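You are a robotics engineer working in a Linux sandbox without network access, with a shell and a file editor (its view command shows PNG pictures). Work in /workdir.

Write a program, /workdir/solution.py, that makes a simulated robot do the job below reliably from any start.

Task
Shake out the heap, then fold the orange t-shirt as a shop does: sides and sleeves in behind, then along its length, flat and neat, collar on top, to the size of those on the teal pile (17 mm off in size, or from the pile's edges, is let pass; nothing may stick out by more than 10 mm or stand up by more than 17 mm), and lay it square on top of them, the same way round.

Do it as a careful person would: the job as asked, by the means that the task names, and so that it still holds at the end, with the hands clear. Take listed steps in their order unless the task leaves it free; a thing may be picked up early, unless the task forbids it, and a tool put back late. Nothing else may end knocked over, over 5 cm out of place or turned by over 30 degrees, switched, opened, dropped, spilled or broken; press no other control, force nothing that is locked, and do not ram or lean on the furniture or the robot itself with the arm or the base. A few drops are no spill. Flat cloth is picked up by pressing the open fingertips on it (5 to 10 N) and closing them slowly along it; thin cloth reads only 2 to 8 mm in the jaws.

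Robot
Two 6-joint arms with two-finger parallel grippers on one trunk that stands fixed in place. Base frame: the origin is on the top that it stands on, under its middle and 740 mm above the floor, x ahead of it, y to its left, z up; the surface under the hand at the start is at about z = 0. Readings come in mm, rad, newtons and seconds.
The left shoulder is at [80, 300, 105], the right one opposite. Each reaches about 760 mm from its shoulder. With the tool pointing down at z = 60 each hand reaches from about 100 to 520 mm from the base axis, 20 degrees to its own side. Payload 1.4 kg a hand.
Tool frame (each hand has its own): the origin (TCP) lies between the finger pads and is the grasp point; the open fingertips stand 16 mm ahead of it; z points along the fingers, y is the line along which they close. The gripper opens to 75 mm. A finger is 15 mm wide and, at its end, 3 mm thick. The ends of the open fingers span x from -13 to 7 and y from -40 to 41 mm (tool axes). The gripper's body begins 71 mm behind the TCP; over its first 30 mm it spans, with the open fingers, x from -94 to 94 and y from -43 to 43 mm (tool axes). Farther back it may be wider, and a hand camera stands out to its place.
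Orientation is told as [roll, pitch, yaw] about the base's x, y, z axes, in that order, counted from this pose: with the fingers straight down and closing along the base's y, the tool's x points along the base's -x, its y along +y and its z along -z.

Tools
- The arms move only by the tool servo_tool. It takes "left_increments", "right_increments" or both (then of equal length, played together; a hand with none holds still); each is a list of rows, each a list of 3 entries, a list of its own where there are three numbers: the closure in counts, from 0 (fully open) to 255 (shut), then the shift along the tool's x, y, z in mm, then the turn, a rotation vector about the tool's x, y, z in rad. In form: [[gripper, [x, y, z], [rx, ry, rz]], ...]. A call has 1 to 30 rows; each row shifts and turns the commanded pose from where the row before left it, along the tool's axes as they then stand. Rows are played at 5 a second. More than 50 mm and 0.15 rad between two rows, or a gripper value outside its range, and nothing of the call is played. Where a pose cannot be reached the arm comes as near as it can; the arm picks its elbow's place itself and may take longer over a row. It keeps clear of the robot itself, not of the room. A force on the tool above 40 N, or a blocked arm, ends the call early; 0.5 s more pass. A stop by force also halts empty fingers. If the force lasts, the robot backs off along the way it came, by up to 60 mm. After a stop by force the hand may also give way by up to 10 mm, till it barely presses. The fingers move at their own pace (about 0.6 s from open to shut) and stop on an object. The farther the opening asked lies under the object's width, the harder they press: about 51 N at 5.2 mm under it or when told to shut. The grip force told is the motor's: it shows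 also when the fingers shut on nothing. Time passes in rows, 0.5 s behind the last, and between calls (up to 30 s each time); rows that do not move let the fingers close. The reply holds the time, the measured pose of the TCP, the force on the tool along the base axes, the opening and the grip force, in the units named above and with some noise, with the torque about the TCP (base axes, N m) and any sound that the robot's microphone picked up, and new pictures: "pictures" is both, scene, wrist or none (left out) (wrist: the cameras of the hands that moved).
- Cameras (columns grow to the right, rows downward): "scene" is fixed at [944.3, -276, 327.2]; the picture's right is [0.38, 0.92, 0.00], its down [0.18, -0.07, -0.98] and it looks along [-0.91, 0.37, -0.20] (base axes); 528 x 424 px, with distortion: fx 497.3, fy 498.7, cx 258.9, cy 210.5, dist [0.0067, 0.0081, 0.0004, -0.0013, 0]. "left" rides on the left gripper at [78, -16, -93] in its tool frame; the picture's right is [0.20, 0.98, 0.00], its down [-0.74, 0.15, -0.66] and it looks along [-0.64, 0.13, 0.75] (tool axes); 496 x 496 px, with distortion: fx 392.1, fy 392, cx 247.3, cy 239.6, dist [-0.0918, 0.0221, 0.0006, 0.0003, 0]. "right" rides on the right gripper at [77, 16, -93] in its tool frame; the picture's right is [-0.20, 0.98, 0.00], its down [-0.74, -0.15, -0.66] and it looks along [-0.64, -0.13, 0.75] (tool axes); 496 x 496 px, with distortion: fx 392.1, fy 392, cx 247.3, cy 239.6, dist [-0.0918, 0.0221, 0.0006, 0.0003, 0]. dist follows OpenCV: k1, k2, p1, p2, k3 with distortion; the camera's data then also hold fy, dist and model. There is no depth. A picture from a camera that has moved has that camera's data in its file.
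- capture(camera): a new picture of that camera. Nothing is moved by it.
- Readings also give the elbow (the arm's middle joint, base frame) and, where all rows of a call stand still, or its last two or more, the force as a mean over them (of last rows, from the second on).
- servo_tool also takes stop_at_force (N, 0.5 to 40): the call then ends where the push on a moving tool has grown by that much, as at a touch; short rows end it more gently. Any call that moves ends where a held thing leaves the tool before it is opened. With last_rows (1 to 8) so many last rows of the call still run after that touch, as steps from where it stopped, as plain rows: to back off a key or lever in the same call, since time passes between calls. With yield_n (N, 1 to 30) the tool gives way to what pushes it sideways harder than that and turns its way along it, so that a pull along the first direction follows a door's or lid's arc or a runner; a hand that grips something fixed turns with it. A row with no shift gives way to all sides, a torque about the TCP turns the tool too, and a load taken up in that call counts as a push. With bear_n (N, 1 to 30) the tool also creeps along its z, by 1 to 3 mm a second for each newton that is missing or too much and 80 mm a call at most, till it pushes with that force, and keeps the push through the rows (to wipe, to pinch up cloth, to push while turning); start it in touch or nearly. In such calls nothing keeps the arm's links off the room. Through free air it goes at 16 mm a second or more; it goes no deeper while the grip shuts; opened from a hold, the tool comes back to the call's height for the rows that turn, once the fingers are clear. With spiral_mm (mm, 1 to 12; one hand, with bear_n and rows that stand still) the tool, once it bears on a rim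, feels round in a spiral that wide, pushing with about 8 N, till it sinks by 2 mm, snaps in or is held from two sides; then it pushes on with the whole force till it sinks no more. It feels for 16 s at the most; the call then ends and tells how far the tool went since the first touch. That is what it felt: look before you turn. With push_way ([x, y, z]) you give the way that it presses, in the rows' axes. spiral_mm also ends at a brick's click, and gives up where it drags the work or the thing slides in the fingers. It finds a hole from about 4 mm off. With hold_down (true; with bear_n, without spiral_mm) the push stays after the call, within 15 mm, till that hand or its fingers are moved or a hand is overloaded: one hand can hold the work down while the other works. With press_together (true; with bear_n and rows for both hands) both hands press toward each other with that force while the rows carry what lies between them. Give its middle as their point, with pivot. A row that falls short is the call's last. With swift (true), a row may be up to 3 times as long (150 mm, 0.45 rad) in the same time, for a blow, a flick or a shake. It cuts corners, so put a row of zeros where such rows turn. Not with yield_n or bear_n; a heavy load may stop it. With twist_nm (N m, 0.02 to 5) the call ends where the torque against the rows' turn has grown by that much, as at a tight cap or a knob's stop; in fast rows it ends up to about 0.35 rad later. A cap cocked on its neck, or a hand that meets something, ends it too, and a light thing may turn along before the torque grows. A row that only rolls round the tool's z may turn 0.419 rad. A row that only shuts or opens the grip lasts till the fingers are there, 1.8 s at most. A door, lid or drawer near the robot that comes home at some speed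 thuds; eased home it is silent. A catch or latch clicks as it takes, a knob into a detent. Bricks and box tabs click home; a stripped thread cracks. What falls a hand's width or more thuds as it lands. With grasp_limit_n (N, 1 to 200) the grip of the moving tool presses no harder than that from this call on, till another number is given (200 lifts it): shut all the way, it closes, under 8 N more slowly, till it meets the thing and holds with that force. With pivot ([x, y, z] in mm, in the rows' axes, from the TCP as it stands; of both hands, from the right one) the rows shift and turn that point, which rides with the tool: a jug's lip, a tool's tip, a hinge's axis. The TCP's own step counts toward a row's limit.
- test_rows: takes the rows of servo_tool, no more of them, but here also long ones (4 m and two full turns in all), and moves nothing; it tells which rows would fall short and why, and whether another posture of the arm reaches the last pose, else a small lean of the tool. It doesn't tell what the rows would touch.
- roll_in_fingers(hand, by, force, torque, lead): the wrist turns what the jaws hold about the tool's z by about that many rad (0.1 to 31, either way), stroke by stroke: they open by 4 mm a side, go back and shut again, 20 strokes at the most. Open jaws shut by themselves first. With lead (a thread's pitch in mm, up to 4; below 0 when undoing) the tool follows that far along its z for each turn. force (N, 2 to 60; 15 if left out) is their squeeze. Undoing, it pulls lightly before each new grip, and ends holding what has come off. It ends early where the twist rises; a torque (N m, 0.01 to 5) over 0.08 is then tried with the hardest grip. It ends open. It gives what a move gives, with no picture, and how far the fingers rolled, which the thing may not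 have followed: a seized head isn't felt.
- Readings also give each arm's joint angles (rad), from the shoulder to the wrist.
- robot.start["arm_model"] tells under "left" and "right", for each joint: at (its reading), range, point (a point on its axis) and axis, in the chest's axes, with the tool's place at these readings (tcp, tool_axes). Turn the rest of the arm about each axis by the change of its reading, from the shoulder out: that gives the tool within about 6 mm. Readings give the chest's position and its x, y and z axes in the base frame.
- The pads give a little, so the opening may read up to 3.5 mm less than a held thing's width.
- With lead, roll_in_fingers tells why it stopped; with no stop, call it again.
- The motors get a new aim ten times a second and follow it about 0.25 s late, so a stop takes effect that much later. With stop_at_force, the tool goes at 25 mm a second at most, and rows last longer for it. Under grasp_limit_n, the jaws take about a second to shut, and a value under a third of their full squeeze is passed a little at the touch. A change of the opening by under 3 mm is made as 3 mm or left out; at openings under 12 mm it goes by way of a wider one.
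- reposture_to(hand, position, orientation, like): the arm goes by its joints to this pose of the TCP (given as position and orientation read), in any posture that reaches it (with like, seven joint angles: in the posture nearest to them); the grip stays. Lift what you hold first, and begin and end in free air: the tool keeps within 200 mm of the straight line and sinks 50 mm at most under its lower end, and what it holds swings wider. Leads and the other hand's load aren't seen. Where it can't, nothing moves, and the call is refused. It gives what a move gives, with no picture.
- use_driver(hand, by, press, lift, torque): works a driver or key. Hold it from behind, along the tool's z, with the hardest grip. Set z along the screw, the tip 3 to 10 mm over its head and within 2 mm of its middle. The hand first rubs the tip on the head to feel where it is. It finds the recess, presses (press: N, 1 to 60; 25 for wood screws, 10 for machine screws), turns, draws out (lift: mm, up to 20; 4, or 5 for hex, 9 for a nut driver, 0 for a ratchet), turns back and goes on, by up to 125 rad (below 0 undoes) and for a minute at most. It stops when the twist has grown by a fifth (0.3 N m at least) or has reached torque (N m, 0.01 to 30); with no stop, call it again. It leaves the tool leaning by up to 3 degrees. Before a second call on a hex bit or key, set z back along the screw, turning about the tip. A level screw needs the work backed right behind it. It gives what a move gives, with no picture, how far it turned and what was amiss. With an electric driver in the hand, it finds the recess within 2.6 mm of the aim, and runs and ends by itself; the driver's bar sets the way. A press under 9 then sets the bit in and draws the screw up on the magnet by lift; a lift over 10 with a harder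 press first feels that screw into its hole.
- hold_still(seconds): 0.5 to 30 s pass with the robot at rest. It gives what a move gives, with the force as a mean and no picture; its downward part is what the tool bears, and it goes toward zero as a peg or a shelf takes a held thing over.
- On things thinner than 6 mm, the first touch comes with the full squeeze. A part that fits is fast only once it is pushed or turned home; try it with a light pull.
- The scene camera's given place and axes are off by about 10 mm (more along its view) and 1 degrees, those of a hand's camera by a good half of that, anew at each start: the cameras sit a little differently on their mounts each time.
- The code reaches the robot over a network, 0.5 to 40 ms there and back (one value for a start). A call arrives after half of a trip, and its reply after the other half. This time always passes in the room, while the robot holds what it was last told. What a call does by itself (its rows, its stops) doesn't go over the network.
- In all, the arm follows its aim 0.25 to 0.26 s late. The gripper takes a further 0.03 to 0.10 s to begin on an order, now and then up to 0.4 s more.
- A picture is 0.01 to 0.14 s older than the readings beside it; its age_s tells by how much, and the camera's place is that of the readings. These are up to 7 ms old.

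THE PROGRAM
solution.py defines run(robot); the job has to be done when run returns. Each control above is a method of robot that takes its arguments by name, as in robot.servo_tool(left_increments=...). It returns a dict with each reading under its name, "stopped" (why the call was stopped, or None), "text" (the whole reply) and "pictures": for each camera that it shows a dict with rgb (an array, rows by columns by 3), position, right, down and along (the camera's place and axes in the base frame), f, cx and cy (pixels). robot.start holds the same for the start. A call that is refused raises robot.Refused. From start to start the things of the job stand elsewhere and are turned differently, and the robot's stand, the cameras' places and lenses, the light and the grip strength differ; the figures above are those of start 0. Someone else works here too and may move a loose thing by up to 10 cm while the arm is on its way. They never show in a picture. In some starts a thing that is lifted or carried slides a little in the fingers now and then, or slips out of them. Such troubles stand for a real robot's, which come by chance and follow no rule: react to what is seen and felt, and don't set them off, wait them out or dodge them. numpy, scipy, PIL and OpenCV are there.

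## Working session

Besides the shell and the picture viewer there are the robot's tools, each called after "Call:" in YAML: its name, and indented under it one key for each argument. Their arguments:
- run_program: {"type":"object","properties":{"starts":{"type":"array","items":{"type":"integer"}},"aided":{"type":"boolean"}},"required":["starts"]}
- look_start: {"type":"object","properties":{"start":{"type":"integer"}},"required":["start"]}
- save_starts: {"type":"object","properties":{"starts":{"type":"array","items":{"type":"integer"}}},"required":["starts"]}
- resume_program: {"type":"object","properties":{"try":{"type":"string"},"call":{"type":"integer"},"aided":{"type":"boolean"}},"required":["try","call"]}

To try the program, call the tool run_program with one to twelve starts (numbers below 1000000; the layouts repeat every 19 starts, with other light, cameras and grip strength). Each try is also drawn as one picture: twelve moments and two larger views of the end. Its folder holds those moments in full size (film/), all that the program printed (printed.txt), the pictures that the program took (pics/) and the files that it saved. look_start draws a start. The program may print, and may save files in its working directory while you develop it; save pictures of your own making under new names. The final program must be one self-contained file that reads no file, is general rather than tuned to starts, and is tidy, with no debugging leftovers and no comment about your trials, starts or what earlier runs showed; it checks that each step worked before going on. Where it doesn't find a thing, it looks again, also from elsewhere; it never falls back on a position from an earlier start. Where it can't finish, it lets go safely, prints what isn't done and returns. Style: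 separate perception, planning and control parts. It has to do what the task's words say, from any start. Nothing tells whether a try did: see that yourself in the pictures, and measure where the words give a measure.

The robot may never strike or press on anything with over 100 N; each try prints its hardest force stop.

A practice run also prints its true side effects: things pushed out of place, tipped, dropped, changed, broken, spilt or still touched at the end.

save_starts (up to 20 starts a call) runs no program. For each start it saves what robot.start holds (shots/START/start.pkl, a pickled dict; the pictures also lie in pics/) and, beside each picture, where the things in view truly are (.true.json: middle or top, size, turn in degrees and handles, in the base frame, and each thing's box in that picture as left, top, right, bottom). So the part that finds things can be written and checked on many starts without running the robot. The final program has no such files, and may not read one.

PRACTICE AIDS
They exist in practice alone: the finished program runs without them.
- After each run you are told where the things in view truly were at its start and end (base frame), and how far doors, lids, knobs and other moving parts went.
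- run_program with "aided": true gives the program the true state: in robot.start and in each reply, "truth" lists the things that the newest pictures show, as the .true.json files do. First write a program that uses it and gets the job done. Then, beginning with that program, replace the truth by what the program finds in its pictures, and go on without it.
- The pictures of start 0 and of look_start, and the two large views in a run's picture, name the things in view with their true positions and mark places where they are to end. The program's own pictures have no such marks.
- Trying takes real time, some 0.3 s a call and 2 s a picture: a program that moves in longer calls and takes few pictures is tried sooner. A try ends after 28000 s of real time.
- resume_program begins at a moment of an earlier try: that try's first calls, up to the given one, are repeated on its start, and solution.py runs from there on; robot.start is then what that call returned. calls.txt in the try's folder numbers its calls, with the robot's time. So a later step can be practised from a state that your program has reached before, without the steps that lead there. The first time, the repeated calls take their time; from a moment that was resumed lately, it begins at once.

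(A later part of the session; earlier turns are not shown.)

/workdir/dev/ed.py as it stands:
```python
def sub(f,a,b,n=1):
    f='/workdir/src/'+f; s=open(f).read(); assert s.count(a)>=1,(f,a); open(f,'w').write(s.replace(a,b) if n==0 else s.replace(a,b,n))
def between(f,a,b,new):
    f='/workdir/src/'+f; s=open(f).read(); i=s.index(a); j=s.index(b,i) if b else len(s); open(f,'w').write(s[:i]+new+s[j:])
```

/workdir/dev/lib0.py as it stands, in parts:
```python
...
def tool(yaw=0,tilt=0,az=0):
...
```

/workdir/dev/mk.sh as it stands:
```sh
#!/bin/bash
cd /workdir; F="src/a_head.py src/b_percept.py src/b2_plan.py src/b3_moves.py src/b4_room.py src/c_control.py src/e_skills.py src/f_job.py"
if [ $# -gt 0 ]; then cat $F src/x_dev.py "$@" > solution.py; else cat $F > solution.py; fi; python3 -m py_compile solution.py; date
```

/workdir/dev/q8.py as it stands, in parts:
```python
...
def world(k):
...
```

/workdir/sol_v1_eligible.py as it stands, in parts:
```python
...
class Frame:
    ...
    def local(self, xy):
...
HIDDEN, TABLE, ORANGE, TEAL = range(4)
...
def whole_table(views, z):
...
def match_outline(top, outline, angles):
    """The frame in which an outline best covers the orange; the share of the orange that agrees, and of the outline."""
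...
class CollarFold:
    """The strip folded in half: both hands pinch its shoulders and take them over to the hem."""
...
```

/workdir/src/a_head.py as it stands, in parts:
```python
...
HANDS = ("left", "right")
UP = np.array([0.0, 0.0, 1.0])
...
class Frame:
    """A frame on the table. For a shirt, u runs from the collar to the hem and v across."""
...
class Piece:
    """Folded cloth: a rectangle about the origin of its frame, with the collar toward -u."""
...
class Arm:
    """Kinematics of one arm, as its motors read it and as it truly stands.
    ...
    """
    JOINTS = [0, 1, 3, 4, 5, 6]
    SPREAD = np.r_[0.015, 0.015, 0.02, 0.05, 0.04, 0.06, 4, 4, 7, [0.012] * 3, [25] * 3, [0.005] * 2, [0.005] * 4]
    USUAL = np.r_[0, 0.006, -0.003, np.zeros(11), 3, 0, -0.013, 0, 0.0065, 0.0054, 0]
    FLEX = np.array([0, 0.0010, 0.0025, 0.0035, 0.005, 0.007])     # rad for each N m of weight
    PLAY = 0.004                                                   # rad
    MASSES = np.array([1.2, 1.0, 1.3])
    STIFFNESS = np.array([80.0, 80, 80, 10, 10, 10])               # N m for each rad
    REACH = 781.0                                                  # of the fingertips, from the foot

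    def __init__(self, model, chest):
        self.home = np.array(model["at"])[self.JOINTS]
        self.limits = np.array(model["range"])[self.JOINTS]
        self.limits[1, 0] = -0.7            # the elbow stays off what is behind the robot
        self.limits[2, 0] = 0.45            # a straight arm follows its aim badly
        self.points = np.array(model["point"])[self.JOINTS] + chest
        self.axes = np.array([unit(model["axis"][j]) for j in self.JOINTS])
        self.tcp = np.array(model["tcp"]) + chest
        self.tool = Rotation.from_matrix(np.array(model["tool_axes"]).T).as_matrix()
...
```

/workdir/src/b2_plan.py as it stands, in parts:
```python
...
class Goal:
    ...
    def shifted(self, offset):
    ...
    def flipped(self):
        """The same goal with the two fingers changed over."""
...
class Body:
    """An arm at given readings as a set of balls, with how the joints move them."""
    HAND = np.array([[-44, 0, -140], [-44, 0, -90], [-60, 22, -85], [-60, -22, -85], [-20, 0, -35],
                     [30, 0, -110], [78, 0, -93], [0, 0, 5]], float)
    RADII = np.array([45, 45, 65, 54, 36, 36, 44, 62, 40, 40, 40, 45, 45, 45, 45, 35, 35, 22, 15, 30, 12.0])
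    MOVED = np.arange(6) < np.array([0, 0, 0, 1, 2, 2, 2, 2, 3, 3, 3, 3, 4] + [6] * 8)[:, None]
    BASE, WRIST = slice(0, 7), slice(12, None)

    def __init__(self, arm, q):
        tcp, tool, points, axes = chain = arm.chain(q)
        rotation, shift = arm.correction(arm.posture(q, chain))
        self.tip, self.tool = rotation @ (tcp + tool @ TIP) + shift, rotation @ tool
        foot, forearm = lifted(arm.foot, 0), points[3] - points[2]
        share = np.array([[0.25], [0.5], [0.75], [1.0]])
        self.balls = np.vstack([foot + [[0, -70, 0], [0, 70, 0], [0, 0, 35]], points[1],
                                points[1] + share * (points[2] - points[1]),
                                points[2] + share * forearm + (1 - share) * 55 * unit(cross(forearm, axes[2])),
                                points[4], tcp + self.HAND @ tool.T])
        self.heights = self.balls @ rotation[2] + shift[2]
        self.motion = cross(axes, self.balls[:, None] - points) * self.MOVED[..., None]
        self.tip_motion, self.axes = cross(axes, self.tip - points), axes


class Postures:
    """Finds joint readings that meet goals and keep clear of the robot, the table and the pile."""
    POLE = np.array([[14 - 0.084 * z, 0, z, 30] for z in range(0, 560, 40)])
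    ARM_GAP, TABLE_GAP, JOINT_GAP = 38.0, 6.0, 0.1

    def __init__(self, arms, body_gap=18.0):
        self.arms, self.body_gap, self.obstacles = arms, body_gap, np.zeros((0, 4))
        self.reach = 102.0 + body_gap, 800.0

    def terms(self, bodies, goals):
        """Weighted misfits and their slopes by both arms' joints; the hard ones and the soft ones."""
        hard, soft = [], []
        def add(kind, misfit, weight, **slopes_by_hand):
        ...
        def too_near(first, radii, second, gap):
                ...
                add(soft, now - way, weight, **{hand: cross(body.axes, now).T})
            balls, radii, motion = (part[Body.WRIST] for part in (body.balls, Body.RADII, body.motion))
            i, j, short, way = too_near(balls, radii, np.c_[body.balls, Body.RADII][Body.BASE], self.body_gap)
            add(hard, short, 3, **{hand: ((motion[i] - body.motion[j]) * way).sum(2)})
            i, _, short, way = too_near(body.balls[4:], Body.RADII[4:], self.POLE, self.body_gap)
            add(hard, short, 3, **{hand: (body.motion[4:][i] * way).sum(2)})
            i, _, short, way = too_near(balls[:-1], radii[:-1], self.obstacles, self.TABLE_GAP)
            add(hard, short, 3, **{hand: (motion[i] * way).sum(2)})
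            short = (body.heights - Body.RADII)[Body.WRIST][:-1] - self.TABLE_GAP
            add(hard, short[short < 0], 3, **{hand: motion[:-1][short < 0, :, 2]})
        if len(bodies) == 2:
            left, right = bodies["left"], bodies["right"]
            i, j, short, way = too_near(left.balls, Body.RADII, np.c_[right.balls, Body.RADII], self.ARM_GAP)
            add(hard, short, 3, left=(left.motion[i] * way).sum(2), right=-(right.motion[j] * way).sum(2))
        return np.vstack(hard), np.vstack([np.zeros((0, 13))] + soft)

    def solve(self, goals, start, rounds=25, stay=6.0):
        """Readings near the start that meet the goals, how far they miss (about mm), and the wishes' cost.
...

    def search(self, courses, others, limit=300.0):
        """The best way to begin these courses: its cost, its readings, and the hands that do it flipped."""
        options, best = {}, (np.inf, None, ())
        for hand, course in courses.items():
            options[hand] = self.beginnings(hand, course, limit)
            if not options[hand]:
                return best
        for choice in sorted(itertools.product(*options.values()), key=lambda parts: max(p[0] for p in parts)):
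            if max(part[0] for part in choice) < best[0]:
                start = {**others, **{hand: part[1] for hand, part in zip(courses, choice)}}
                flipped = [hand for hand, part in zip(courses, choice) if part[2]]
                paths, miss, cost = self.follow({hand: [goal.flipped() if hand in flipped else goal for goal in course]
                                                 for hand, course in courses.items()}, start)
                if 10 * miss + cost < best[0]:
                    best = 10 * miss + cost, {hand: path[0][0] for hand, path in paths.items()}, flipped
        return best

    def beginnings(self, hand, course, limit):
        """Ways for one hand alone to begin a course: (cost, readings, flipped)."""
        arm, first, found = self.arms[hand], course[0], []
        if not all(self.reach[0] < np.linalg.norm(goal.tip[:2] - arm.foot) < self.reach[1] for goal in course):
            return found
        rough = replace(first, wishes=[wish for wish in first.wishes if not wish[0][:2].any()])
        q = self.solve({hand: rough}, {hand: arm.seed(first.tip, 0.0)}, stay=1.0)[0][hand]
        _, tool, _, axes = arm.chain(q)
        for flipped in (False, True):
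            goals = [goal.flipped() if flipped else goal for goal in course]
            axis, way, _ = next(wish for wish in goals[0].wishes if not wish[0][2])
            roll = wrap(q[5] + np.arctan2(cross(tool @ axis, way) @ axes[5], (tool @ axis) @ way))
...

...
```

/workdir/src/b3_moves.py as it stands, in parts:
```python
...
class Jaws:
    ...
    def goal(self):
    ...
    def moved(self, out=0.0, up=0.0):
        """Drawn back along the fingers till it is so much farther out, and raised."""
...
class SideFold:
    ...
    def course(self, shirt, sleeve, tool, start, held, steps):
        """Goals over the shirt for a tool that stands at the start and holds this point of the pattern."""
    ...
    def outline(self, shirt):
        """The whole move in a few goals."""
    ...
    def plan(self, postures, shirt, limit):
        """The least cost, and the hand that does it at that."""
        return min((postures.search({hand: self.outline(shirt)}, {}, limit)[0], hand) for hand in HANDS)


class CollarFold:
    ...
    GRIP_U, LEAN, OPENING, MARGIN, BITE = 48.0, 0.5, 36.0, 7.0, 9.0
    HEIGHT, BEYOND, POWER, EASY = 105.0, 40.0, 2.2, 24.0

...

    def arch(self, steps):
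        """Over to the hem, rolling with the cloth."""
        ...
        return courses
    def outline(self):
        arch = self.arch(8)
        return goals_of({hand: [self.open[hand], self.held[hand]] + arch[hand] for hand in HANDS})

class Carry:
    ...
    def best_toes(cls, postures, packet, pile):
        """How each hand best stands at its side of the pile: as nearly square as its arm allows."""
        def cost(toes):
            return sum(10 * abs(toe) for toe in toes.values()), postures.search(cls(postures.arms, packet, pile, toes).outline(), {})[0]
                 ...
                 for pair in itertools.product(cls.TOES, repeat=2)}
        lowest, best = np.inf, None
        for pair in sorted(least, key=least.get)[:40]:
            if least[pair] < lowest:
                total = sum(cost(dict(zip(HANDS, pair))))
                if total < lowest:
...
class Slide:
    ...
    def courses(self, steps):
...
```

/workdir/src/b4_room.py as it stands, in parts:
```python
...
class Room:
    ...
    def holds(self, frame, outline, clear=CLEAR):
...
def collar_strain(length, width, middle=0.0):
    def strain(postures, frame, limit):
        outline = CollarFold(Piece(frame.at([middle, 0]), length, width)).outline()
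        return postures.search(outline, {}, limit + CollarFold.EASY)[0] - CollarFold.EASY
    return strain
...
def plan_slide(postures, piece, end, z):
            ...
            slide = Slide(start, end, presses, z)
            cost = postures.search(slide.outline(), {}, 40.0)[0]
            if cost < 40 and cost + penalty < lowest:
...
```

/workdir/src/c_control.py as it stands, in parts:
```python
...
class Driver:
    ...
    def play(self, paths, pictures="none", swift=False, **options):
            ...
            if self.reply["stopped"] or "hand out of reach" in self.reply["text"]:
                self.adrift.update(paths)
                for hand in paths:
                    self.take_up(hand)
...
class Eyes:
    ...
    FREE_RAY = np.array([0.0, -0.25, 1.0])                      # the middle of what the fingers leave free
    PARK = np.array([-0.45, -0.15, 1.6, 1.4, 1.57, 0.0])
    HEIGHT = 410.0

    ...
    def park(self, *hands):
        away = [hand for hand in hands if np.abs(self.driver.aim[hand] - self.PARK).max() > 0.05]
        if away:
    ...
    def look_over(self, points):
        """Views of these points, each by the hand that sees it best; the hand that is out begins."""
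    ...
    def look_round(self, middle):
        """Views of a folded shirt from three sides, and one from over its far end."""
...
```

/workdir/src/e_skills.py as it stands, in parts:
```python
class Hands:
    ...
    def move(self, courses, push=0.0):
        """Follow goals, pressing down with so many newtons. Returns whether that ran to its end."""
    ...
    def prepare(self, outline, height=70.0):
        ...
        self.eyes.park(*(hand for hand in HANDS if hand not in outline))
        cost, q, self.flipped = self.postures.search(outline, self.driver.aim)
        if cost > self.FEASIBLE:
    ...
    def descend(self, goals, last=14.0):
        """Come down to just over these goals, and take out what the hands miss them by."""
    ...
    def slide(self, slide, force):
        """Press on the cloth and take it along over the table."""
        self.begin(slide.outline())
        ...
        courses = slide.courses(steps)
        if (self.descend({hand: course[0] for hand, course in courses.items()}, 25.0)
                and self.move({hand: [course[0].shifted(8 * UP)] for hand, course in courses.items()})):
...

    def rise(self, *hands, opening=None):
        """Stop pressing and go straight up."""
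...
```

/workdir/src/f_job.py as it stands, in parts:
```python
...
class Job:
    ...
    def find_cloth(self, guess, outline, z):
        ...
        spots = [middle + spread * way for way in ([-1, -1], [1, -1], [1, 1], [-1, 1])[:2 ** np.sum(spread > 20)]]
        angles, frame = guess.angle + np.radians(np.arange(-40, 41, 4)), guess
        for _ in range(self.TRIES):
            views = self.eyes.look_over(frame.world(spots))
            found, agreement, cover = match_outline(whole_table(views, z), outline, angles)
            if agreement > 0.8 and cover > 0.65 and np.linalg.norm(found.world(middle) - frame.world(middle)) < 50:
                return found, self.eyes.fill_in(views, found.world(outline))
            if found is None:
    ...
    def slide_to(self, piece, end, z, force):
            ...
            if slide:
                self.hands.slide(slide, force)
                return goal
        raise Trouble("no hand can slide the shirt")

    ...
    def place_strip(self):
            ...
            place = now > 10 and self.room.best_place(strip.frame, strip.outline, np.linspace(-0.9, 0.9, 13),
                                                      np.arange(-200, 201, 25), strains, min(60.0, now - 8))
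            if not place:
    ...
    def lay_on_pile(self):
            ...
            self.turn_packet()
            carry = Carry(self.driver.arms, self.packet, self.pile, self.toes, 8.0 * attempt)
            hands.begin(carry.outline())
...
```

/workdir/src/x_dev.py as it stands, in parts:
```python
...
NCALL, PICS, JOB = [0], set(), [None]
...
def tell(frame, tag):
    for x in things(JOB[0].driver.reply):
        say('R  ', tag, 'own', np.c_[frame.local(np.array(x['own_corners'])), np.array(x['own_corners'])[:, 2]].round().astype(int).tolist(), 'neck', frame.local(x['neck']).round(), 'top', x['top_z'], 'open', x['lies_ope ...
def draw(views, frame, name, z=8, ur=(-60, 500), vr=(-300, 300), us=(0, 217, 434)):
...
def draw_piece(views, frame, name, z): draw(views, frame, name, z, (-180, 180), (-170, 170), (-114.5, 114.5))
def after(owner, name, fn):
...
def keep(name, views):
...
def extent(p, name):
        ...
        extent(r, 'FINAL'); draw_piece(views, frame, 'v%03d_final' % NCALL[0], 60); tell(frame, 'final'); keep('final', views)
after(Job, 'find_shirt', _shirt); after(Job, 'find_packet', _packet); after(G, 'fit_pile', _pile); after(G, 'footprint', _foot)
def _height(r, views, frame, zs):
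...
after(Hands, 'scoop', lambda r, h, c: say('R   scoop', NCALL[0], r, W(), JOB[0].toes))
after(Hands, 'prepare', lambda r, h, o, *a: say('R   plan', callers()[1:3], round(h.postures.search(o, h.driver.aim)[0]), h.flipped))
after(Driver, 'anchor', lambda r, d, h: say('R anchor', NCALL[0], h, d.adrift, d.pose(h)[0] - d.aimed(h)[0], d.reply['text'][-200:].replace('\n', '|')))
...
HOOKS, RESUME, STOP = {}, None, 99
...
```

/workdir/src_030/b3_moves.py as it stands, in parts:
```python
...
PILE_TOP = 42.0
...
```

```bash
cd /workdir; python3 - <<'E'
exec(open('dev/ed.py').read())
sub('a_head.py','''    REACH = 781.0                                                  # of the fingertips, from the foot
''','''    REACH = 781.0                                                  # of the fingertips, from the foot
    PARK = np.array([-0.45, -0.15, 1.6, 1.4, 1.57, 0.0])           # readings of an arm that is idle
''')
sub('c_control.py','''    PARK = np.array([-0.45, -0.15, 1.6, 1.4, 1.57, 0.0])
''','')
sub('c_control.py','self.PARK','Arm.PARK',0)
sub('b2_plan.py','RADII = np.array([45, 45, 65, 54,','RADII = np.array([45, 45, 65, 62,')
sub('b2_plan.py','ARM_GAP, TABLE_GAP, JOINT_GAP = 38.0, 6.0, 0.1','ARM_GAP, TABLE_GAP, JOINT_GAP, FINGER = 38.0, 6.0, 0.1, 20.0')
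sub('b2_plan.py','''            short = (body.heights - Body.RADII)''','''            if goal.tip[2] < PILE_TOP:
                fingers = body.tip + np.outer([1, -1], body.tool[:, 1]) * goal.opening / 2
                _, _, short, way = too_near(fingers, np.full(2, self.FINGER), self.obstacles, self.TABLE_GAP)
                add(hard, short, 3, **{hand: (body.tip_motion * way).sum(2)})
            short = (body.heights - Body.RADII)''')
sub('b2_plan.py','''    def search(self, courses, others, limit=300.0):
        """The best way to begin these courses: its cost, its readings, and the hands that do it flipped."""''','''    def search(self, courses, limit=300.0):
        """The best way to begin these courses: its cost, its readings, and the hands that do it flipped.

        A hand that has no course is taken to be parked.
        """''')
sub('b2_plan.py','''start = {**others, **{hand: part[1]''','''start = {**dict.fromkeys(HANDS, Arm.PARK), **{hand: part[1]''')
sub('b2_plan.py','def beginnings(self, hand, course, limit):','def beginnings(self, hand, course, limit=300.0):')
sub('b3_moves.py','self.outline(shirt)}, {}, limit)','self.outline(shirt)}, limit)')
between('b3_moves.py','        def cost(toes):','        lowest, best = np.inf, None','''        def outline(toes):
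            return cls(postures.arms, packet, pile, toes).outline()

        def alone(hand, toe):
            return min((option[0] for option in postures.beginnings(hand, outline({hand: toe})[hand])), default=np.inf)

        left, right = ({toe: alone(hand, toe) for toe in cls.TOES} for hand in HANDS)
        least = {pair: 10 * np.abs(pair).sum() + max(left[pair[0]], right[pair[1]])
                 for pair in itertools.product(cls.TOES, repeat=2)}
''')
sub('b3_moves.py','total = sum(cost(dict(zip(HANDS, pair))))','total = 10 * np.abs(pair).sum() + postures.search(outline(dict(zip(HANDS, pair))))[0]')
sub('b3_moves.py','''+ arch[hand] for hand in HANDS})''','''+ arch[hand] + [arch[hand][-1].moved(40, 6)]
                         for hand in HANDS})''')
sub('b3_moves.py','HEIGHT, BEYOND, POWER, EASY = 105.0, 40.0,','HEIGHT, BEYOND, POWER, EASY = 105.0, 44.0,')
sub('b4_room.py','outline, {}, limit','outline, limit',0)
sub('b4_room.py','slide.outline(), {}, 40.0','slide.outline(), 40.0')
sub('e_skills.py','self.postures.search(outline, self.driver.aim)','self.postures.search(outline)')
sub('x_dev.py','h.postures.search(o, h.driver.aim)','h.postures.search(o)')
sub('e_skills.py','''        """Press on the cloth and take it along over the table."""''','''        """Press on the cloth and take it along over the table. Returns whether that ran to its end."""''')
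between('e_skills.py','        if (self.descend({hand: course[0] for hand, course in courses.items()}, 25.0)','    def rise(','''        done = (self.descend({hand: course[0] for hand, course in courses.items()}, 25.0)
                and self.move({hand: [course[0].shifted(8 * UP)] for hand, course in courses.items()})
                and self.move({hand: course[:1] + course + course[-1:] for hand, course in courses.items()}, force))
        self.rise(*courses)
        return done

''')
sub('f_job.py','''                self.hands.slide(slide, force)
                return goal
''','''                return goal if self.hands.slide(slide, force) else piece.frame
''')
between('f_job.py','        angles, frame = guess.angle + np.radians','            if agreement > 0.8 and cover','''        frame = guess
        for swing in (40, 80, 80):
            angles = guess.angle + np.radians(np.arange(-swing, swing + 1, 4))
            views = self.eyes.look_over(frame.world(spots))
            found, agreement, cover = match_outline(whole_table(views, z), outline, angles)
''')
sub('f_job.py','min(60.0, now - 8))','min(60.0, now - 15))')
sub('c_control.py','''                self.adrift.update(paths)
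''','''                self.postures.body_gap += 6 * ("meet the robot's body" in self.reply["text"] and self.postures.body_gap < 30)
                self.adrift.update(paths)
''')
E
grep -n "search(" src/*.py | cut -c1-200
cat > dev/q17.py <<'E'
exec(open('/workdir/dev/q8.py').read().split("if __name__=='__main__':\n  for k in (3")[0])
for k,st in ((22,Piece(Frame(np.array([419,-348.]),.75),431,172)),(35,Piece(Frame(np.array([438,-316.]),1.05),434,172)),(56,Piece(Frame(np.array([460,-317.]),.92),433,174)),(49,Piece(Frame(np.array([308,-92.]),-.01),438,174))):
    arms,sh,pile,room=world(k); t=time.time(); out=[]
    cs=collar_strain(st.length,st.width)
    for a in np.linspace(-1.5,.3,13):
        best=[]
        for dx in range(-200,201,25):
            for dy in range(-200,301,25):
                f=Frame(st.frame.origin+[dx,dy],st.frame.angle+a)
                if room.holds(f,st.outline):
                    s=cs(room.postures,f,60)
                    if s<60: best.append((round(s),*f.origin.round().astype(int).tolist()))
        print(k,round(st.frame.angle+a,2),len(best),sorted(best)[:5],flush=True)
    print(time.time()-t)
E
timeout 570 python3 dev/q17.py
```

```text
src/b2_plan.py:157:    def search(self, courses, limit=300.0):
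src/b3_moves.py:117:        return min((postures.search({hand: self.outline(shirt)}, limit)[0], hand) for hand in HANDS)
src/b3_moves.py:183:                total = 10 * np.abs(pair).sum() + postures.search(outline(dict(zip(HANDS, pair))))[0]
src/b4_room.py:55:        return postures.search(outline, limit + CollarFold.EASY)[0] - CollarFold.EASY
src/b4_room.py:62:        return postures.search(outline, limit + Carry.EASY)[0] - Carry.EASY
src/b4_room.py:107:            cost = postures.search(slide.outline(), 40.0)[0]
src/e_skills.py:34:        cost, q, self.flipped = self.postures.search(outline)
src/x_dev.py:97:after(Hands, 'prepare', lambda r, h, o, *a: say('R   plan', callers()[1:3], round(h.postures.search(o)[0]), h.flipped))
22 -0.75 0 []
22 -0.6 0 []
22 -0.45 0 []
22 -0.3 0 []
22 -0.15 3 [(58, 394, -248), (59, 369, -323), (60, 394, -273)]
22 0.0 6 [(45, 344, -323), (49, 344, -373), (51, 369, -298), (51, 369, -273), (51, 369, -248)]
22 0.15 9 [(44, 344, -273), (45, 344, -298), (45, 344, -248), (51, 369, -273), (51, 369, -248)]
22 0.3 6 [(45, 344, -248), (51, 344, -223), (51, 344, -198), (54, 369, -298), (55, 369, -323)]
22 0.45 1 [(50, 344, -198)]
22 0.6 0 []
22 0.75 0 []
22 0.9 0 []
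22 1.05 0 []
51.60559892654419
35 -0.45 0 []
35 -0.3 0 []
35 -0.15 4 [(51, 388, -216), (54, 388, -266), (59, 363, -316), (60, 388, -241)]
35 0.0 16 [(38, 338, -316), (39, 338, -341), (43, 338, -366), (43, 363, -291), (43, 363, -266)]
35 0.15 20 [(36, 338, -291), (36, 338, -266), (42, 363, -291), (43, 363, -241), (44, 363, -341)]
35 0.3 19 [(37, 338, -241), (40, 338, -266), (40, 338, -191), (43, 338, -166), (43, 363, -316)]
35 0.45 13 [(38, 338, -241), (39, 338, -216), (44, 338, -166), (45, 338, -141), (48, 363, -216)]
35 0.6 9 [(40, 338, -216), (42, 338, -191), (45, 338, -166), (48, 363, -241), (50, 338, -141)]
35 0.75 6 [(45, 338, -166), (50, 363, -216), (56, 338, -116), (59, 363, -241), (59, 363, -166)]
35 0.9 2 [(58, 338, -166), (58, 338, -141)]
35 1.05 0 []
35 1.2 0 []
35 1.35 0 []
91.8748619556427
56 -0.58 0 []
56 -0.43 1 [(59, 385, -217)]
56 -0.28 3 [(51, 385, -192), (54, 385, -217), (59, 410, -192)]
56 -0.13 9 [(43, 335, -342), (47, 360, -317), (50, 385, -267), (51, 385, -242), (53, 385, -292)]
56 0.02 15 [(35, 335, -317), (41, 360, -292), (41, 360, -267), (41, 360, -242), (42, 360, -317)]
56 0.17 22 [(35, 335, -267), (41, 360, -292), (41, 360, -267), (42, 360, -317), (42, 360, -242)]
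56 0.32 13 [(36, 335, -242), (39, 335, -192), (41, 335, -167), (42, 360, -267), (42, 360, -242)]
56 0.47 12 [(39, 335, -192), (41, 335, -167), (43, 310, -117), (43, 360, -242), (44, 335, -142)]
56 0.62 9 [(42, 335, -167), (45, 335, -142), (47, 310, -92), (49, 335, -192), (50, 360, -192)]
56 0.77 5 [(49, 335, -142), (55, 335, -117), (55, 360, -167), (58, 360, -142), (59, 310, -92)]
56 0.92 0 []
56 1.07 0 []
56 1.22 0 []
96.63417911529541
49 -1.51 0 []
49 -1.36 0 []
49 -1.21 0 []
49 -1.06 0 []
49 -0.91 6 [(48, 258, 33), (54, 258, 8), (55, 283, 33), (59, 233, 8), (59, 283, 8)]
49 -0.76 10 [(44, 283, 58), (49, 308, 83), (50, 233, 8), (52, 258, 33), (52, 283, 33)]
49 -0.61 10 [(43, 283, 58), (44, 308, 83), (50, 283, 33), (51, 308, 58), (53, 333, 83)]
49 -0.46 9 [(4, 283, -92), (12, 283, -117), (19, 283, -142), (39, 258, -142), (41, 308, 108)]
49 -0.31 12 [(-9, 308, -67), (-5, 283, -67), (-5, 308, -92), (-3, 308, -42), (1, 283, -92)]
49 -0.16 20 [(-10, 333, -42), (-9, 308, -42), (-8, 283, -42), (-8, 308, -17), (-8, 333, -17)]
49 -0.01 18 [(-14, 333, 8), (-13, 333, -17), (-8, 308, -17), (-8, 308, 8), (2, 308, -42)]
49 0.14 20 [(-11, 333, 33), (-8, 308, 8), (-8, 308, 33), (-8, 333, 8), (-2, 283, 58)]
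49 0.29 10 [(-2, 308, 58), (-1, 308, 33), (9, 283, 58), (19, 308, 8), (24, 308, 83)]
49.09162783622742
```

```bash
cd /workdir; cat > dev/q18.py <<'E'
exec(open('/workdir/dev/q8.py').read().split("if __name__=='__main__':\n  for k in (3")[0])
for k,st in ((35,Piece(Frame(np.array([338,-266.]),.15),434,172)),(35,Piece(Frame(np.array([364,-255.]),.57),434,172)),(22,Piece(Frame(np.array([374,-318.]),.29),431,172))):
    arms,sh,pile,room=world(k); P=Postures(arms); P.obstacles=room.postures.obstacles
    O=CollarFold(st).outline(); c,q,fl=P.search(O); print(k,c,fl)
    for h in HANDS:
        qq={h:q[h]}
        for g in O[h]:
            g=g.flipped() if h in fl else g
            qq,m,cost=P.solve({h:g},qq); b=Body(arms[h],qq[h])
            print(h,g.tip.round(),qq[h],round(m,1),round(cost),'z',b.tool[:,2],'want',g.wishes[0][1],[round(float(np.degrees(np.arccos(np.clip((b.tool@a)@w,-1,1))))) for a,w,_ in g.wishes[:2]])
print(arms['left'].limits)
E
python3 dev/q18.py
```

```text
35 60.47793208213528 ['right']
left [ 159. -215.   10.] [ 1.45  0.59  1.57  0.48  1.55 -1.57] 0.0 0 z [ 0.06 -0.48 -0.88] want [ 0.07 -0.47 -0.88] [1, 0]
left [ 159. -215.   24.] [ 1.46  0.52  1.68  0.35  1.57 -1.57] 0.0 0 z [ 0.08 -0.56 -0.83] want [ 0.08 -0.56 -0.83] [0, 0]
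left [ 171. -213.   56.] [ 1.43  0.43  1.74  0.23  1.56 -1.21] 0.0 0 z [ 0.1  -0.67 -0.73] want [ 0.1  -0.67 -0.73] [0, 0]
left [ 210. -207.   83.] [ 1.3   0.36  1.78  0.11  1.47 -0.89] 0.0 0 z [ 0.12 -0.77 -0.63] want [ 0.12 -0.77 -0.62] [1, 0]
left [ 275. -198.  100.] [ 1.11  0.35  1.8  -0.02  1.3  -0.59] 0.0 1 z [ 0.14 -0.85 -0.51] want [ 0.13 -0.86 -0.5 ] [1, 0]
left [ 348. -187.  105.] [ 0.89  0.45  1.75 -0.18  1.08 -0.25] 0.0 1 z [ 0.14 -0.91 -0.38] want [ 0.14 -0.92 -0.36] [1, 0]
left [ 422. -175.  100.] [ 0.74  0.62  1.52 -0.11  0.93 -0.06] 0.0 1 z [ 0.15 -0.92 -0.36] want [ 0.14 -0.92 -0.37] [1, 0]
left [ 486. -166.   84.] [0.63 0.84 1.22 0.01 0.85 0.16] 0.0 1 z [ 0.16 -0.92 -0.36] want [ 0.14 -0.91 -0.39] [2, 0]
left [ 526. -160.   57.] [0.55 1.06 0.93 0.12 0.8  0.56] 0.0 1 z [ 0.17 -0.91 -0.38] want [ 0.14 -0.91 -0.4 ] [2, 0]
left [ 537. -158.   26.] [0.53 1.21 0.8  0.17 0.78 0.97] 0.0 1 z [ 0.15 -0.9  -0.41] want [ 0.14 -0.9  -0.41] [1, 0]
left [ 531. -118.   32.] [0.46 1.1  0.98 0.17 0.7  0.9 ] 0.0 0 z [ 0.12 -0.9  -0.41] want [ 0.14 -0.9  -0.41] [1, 0]
right [ 182. -368.   10.] [-0.67  0.12  2.24  1.2   1.23 -0.87] 0.0 0 z [-0.07  0.47 -0.88] want [-0.07  0.47 -0.88] [0, 0]
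right [ 182. -367.   24.] [-0.71  0.18  2.16  1.32  1.18 -0.94] 0.0 0 z [-0.08  0.56 -0.83] want [-0.08  0.56 -0.83] [0, 0]
right [ 194. -366.   56.] [-0.81  0.22  2.06  1.44  1.1  -0.64] 0.1 4 z [ 0.01  0.64 -0.77] want [-0.1   0.67 -0.73] [7, 1]
right [ 233. -360.   83.] [-0.8   0.2   1.98  1.44  1.01 -0.17] 0.1 10 z [ 0.13  0.62 -0.77] want [-0.12  0.77 -0.62] [19, 1]
right [ 298. -350.  100.] [-0.67  0.3   1.8   1.44  0.97  0.36] 0.1 14 z [ 0.12  0.62 -0.78] want [-0.13  0.86 -0.5 ] [26, 3]
right [ 371. -339.  105.] [-0.54  0.44  1.58  1.44  0.95  0.87] 0.3 21 z [ 0.1   0.61 -0.79] want [-0.14  0.92 -0.36] [34, 11]
right [ 445. -328.  100.] [-0.48  0.65  1.37  1.44  0.8   1.22] 0.9 25 z [ 0.14  0.7  -0.7 ] want [-0.14  0.92 -0.37] [28, 20]
right [ 509. -318.   84.] [-0.46  0.9   1.24  1.44  0.43  1.55] 0.3 23 z [ 0.24  0.89 -0.4 ] want [-0.14  0.91 -0.39] [22, 20]
right [ 549. -312.   57.] [-0.41  1.04  1.08  1.44  0.39  1.96] 0.5 16 z [ 0.22  0.9  -0.37] want [-0.14  0.91 -0.4 ] [21, 12]
right [ 560. -310.   26.] [-0.36  1.09  0.9   1.44  0.66  1.96] 1.9 41 z [ 0.13  0.79 -0.6 ] want [-0.14  0.9  -0.41] [20, 39]
right [ 566. -350.   32.] [-0.44  1.12  0.86  1.44  0.61  1.96] 1.8 41 z [ 0.22  0.8  -0.56] want [-0.14  0.9  -0.41] [23, 38]
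35 71.53430164673433 ['right']
left [ 180. -281.   10.] [ 1.47  0.97  0.89  0.79  1.7  -1.19] 0.0 2 z [ 0.2  -0.45 -0.87] want [ 0.26 -0.4  -0.88] [4, 1]
left [ 180. -281.   24.] [ 1.5   0.93  0.96  0.71  1.82 -1.18] 0.0 0 z [ 0.3  -0.48 -0.83] want [ 0.3  -0.48 -0.83] [0, 0]
left [ 190. -275.   56.] [ 1.49  0.81  1.09  0.57  1.89 -0.83] 0.0 1 z [ 0.37 -0.56 -0.74] want [ 0.37 -0.57 -0.73] [1, 0]
left [ 224. -254.   83.] [ 1.41  0.64  1.33  0.35  1.89 -0.54] 0.0 1 z [ 0.43 -0.63 -0.64] want [ 0.42 -0.66 -0.62] [2, 0]
left [ 278. -218.  100.] [ 1.25  0.46  1.63  0.07  1.79 -0.29] 0.0 1 z [ 0.47 -0.71 -0.53] want [ 0.47 -0.73 -0.5 ] [2, 0]
left [ 341. -178.  105.] [ 1.04  0.36  1.88 -0.25  1.6  -0.02] 0.0 1 z [ 0.5  -0.77 -0.4 ] want [ 0.5  -0.78 -0.36] [2, 0]
left [ 404. -138.  100.] [ 0.83  0.38  1.89 -0.3   1.41  0.16] 0.0 0 z [ 0.5  -0.78 -0.38] want [ 0.5  -0.78 -0.37] [0, 0]
left [ 458. -103.   84.] [ 0.66  0.48  1.83 -0.32  1.25  0.37] 0.0 0 z [ 0.5  -0.78 -0.38] want [ 0.5  -0.78 -0.39] [0, 0]
left [492. -81.  57.] [ 0.54  0.61  1.79 -0.36  1.14  0.77] 0.0 0 z [ 0.5  -0.77 -0.4 ] want [ 0.5  -0.77 -0.4 ] [0, 0]
left [502. -75.  26.] [ 0.49  0.72  1.8  -0.47  1.1   1.21] 0.0 0 z [ 0.49 -0.77 -0.41] want [ 0.49 -0.77 -0.41] [0, 0]
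left [480. -42.  32.] [ 0.45  0.61  1.98 -0.52  1.05  1.19] 0.0 0 z [ 0.49 -0.77 -0.41] want [ 0.49 -0.77 -0.41] [0, 0]
right [ 263. -411.   10.] [-0.5   0.47  1.77  1.38  1.32 -1.12] 0.0 0 z [-0.25  0.41 -0.88] want [-0.26  0.4  -0.88] [0, 0]
right [ 263. -411.   24.] [-0.55  0.45  1.75  1.44  1.26 -1.15] 0.1 5 z [-0.2   0.48 -0.86] want [-0.3   0.48 -0.83] [6, 4]
right [ 273. -405.   56.] [-0.67  0.38  1.73  1.44  1.09 -0.78] 0.2 13 z [ 0.03  0.56 -0.83] want [-0.37  0.57 -0.73] [24, 5]
right [ 307. -383.   83.] [-0.61  0.37  1.65  1.44  1.05 -0.28] 0.1 17 z [ 0.09  0.54 -0.84] want [-0.42  0.66 -0.62] [33, 2]
right [ 361. -348.  100.] [-0.45  0.43  1.48  1.44  1.1   0.27] 0.2 21 z [ 0.06  0.47 -0.88] want [-0.47  0.73 -0.5 ] [41, 3]
right [ 424. -308.  105.] [-0.27  0.54  1.27  1.44  1.21  0.78] 0.2 30 z [ 0.04  0.34 -0.94] want [-0.5   0.78 -0.36] [54, 13]
right [ 487. -268.  100.] [-0.16  0.7   1.03  1.44  1.2   1.08] 0.6 38 z [ 0.07  0.34 -0.94] want [-0.5   0.78 -0.37] [55, 26]
right [ 541. -233.   84.] [-0.25  1.03  1.06  1.44  0.33  1.59] 0.8 38 z [ 0.12  0.94 -0.32] want [-0.5   0.78 -0.39] [37, 32]
right [ 575. -211.   57.] [-0.19  1.15  0.84  1.44  0.39  1.96] 0.9 29 z [ 0.07  0.92 -0.39] want [-0.5   0.77 -0.4 ] [34, 23]
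right [ 585. -205.   26.] [-0.14  1.21  0.67  1.44  0.65  1.96] 1.9 47 z [ 0.02  0.79 -0.62] want [-0.49  0.77 -0.41] [32, 43]
right [ 606. -239.   32.] [-0.21  1.27  0.55  1.43  0.6   1.96] 2.2 49 z [ 0.12  0.81 -0.58] want [-0.49  0.77 -0.41] [37, 45]
22 82.18016375480764 ['right']
left [ 191. -292.   10.] [ 1.44  0.91  0.98  0.68  1.56 -1.42] 0.0 1 z [ 0.1  -0.47 -0.88] want [ 0.14 -0.46 -0.88] [2, 0]
left [ 191. -292.   24.] [ 1.46  0.83  1.14  0.53  1.63 -1.4 ] 0.0 0 z [ 0.16 -0.54 -0.83] want [ 0.16 -0.54 -0.83] [0, 0]
left [ 202. -289.   56.] [ 1.44  0.72  1.24  0.38  1.64 -1.05] 0.0 0 z [ 0.2  -0.65 -0.74] want [ 0.19 -0.65 -0.73] [1, 0]
left [ 241. -277.   83.] [ 1.34  0.62  1.37  0.22  1.58 -0.73] 0.0 1 z [ 0.23 -0.74 -0.63] want [ 0.22 -0.75 -0.62] [1, 0]
left [ 302. -259.  100.] [ 1.17  0.55  1.49  0.02  1.44 -0.43] 0.0 1 z [ 0.25 -0.82 -0.52] want [ 0.25 -0.83 -0.5 ] [2, 0]
left [ 373. -238.  105.] [ 0.97  0.56  1.56 -0.19  1.25 -0.11] 0.0 1 z [ 0.27 -0.88 -0.39] want [ 0.27 -0.89 -0.36] [2, 0]
left [ 444. -217.  100.] [ 0.81  0.68  1.41 -0.16  1.1   0.08] 0.0 0 z [ 0.27 -0.89 -0.37] want [ 0.27 -0.89 -0.37] [1, 0]
left [ 506. -198.   84.] [ 0.68  0.86  1.18 -0.08  0.99  0.31] 0.0 1 z [ 0.28 -0.89 -0.37] want [ 0.26 -0.88 -0.39] [1, 0]
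left [ 544. -187.   57.] [ 0.6   1.04  0.97 -0.02  0.93  0.72] 0.0 1 z [ 0.29 -0.88 -0.38] want [ 0.26 -0.88 -0.4 ] [1, 0]
left [ 555. -184.   26.] [ 0.57  1.16  0.9  -0.02  0.89  1.14] 0.0 0 z [ 0.27 -0.87 -0.41] want [ 0.26 -0.87 -0.41] [0, 0]
left [ 543. -145.   32.] [ 0.51  1.03  1.13 -0.08  0.83  1.1 ] 0.0 1 z [ 0.24 -0.88 -0.41] want [ 0.26 -0.87 -0.41] [1, 0]
right [ 236. -440.   10.] [-0.67  0.47  1.78  1.42  1.28 -1.04] 0.1 1 z [-0.11  0.47 -0.88] want [-0.14  0.46 -0.88] [1, 0]
right [ 236. -440.   24.] [-0.73  0.41  1.79  1.44  1.2  -1.07] 0.1 7 z [-0.02  0.51 -0.86] want [-0.16  0.54 -0.83] [9, 5]
right [ 246. -436.   56.] [-0.83  0.35  1.78  1.44  1.06 -0.69] 0.1 13 z [ 0.19  0.53 -0.83] want [-0.19  0.65 -0.73] [24, 5]
right [ 285. -425.   83.] [-0.77  0.35  1.68  1.44  1.03 -0.18] 0.1 17 z [ 0.23  0.5  -0.84] want [-0.22  0.75 -0.62] [33, 1]
right [ 346. -407.  100.] [-0.63  0.42  1.5   1.44  1.09  0.36] 0.2 22 z [ 0.2   0.43 -0.88] want [-0.25  0.83 -0.5 ] [42, 4]
right [ 417. -385.  105.] [-0.46  0.53  1.27  1.44  1.22  0.85] 0.4 32 z [ 0.16  0.31 -0.94] want [-0.27  0.89 -0.36] [55, 14]
right [ 488. -364.  100.] [-0.38  0.71  1.03  1.44  1.16  1.17] 0.6 40 z [ 0.21  0.34 -0.92] want [-0.27  0.89 -0.37] [54, 29]
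right [ 550. -346.   84.] [-0.46  1.09  0.99  1.44  0.27  1.68] 2.1 36 z [ 0.36  0.9  -0.26] want [-0.26  0.88 -0.39] [37, 29]
right [ 588. -335.   57.] [-0.39  1.22  0.71  1.44  0.41  1.96] 1.2 32 z [ 0.31  0.86 -0.4 ] want [-0.26  0.88 -0.4 ] [33, 26]
right [ 599. -331.   26.] [-0.35  1.26  0.57  1.44  0.67  1.96] 2.2 52 z [ 0.26  0.74 -0.62] want [-0.26  0.87 -0.41] [34, 48]
right [ 610. -370.   32.] [-0.42  1.28  0.55  1.35  0.62  1.96] 2.4 56 z [ 0.36  0.73 -0.58] want [-0.26  0.87 -0.41] [39, 52]
[[-2.58  3.02]
 [-0.7   2.06]
 [ 0.45  3.05]
 [-1.54  1.54]
 [ 0.03  3.11]
 [-2.06  2.06]]
```

```bash
cd /workdir; python3 - <<'E'
exec(open('dev/ed.py').read())
sub('f_job.py','self.toes, 8.0 * attempt)','self.toes, 6.0 + 6.0 * attempt)')
E
cat >> src/x_dev.py <<'E'
def laid_look(job):
    views = job.eyes.look_round(job.pile.frame.origin)
    uv = _footprint0(views, job.pile.frame, ORANGE, np.arange(PILE_TOP + 6, PILE_TOP + 30, 4))
    if len(uv): extent(uv, 'LAID'); draw_piece(views, job.pile.frame, 'v%03d_laid' % NCALL[0], 60); tell(job.pile.frame, 'laid'); keep('laid', views)
E
python3 - <<'E'
s=open('/workdir/src/x_dev.py').read()
s=s.replace("after(Job, 'find_shirt', _shirt);","_footprint0 = footprint\nafter(Job, 'find_shirt', _shirt);")
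s=s.replace("'neck', frame.local(x['neck']).round(),","'corners', frame.local(np.array(x['corners'])).round().astype(int).tolist(), 'neck', frame.local(x['neck']).round(),")
open('/workdir/src/x_dev.py','w').write(s)
E
cat > dev/e35.py <<'E'

PICS |= {'lay_on_pile'}
HOOKS[6] = laid_look
E
dev/mk.sh dev/e35.py
```

```text
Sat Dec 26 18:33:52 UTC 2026
```

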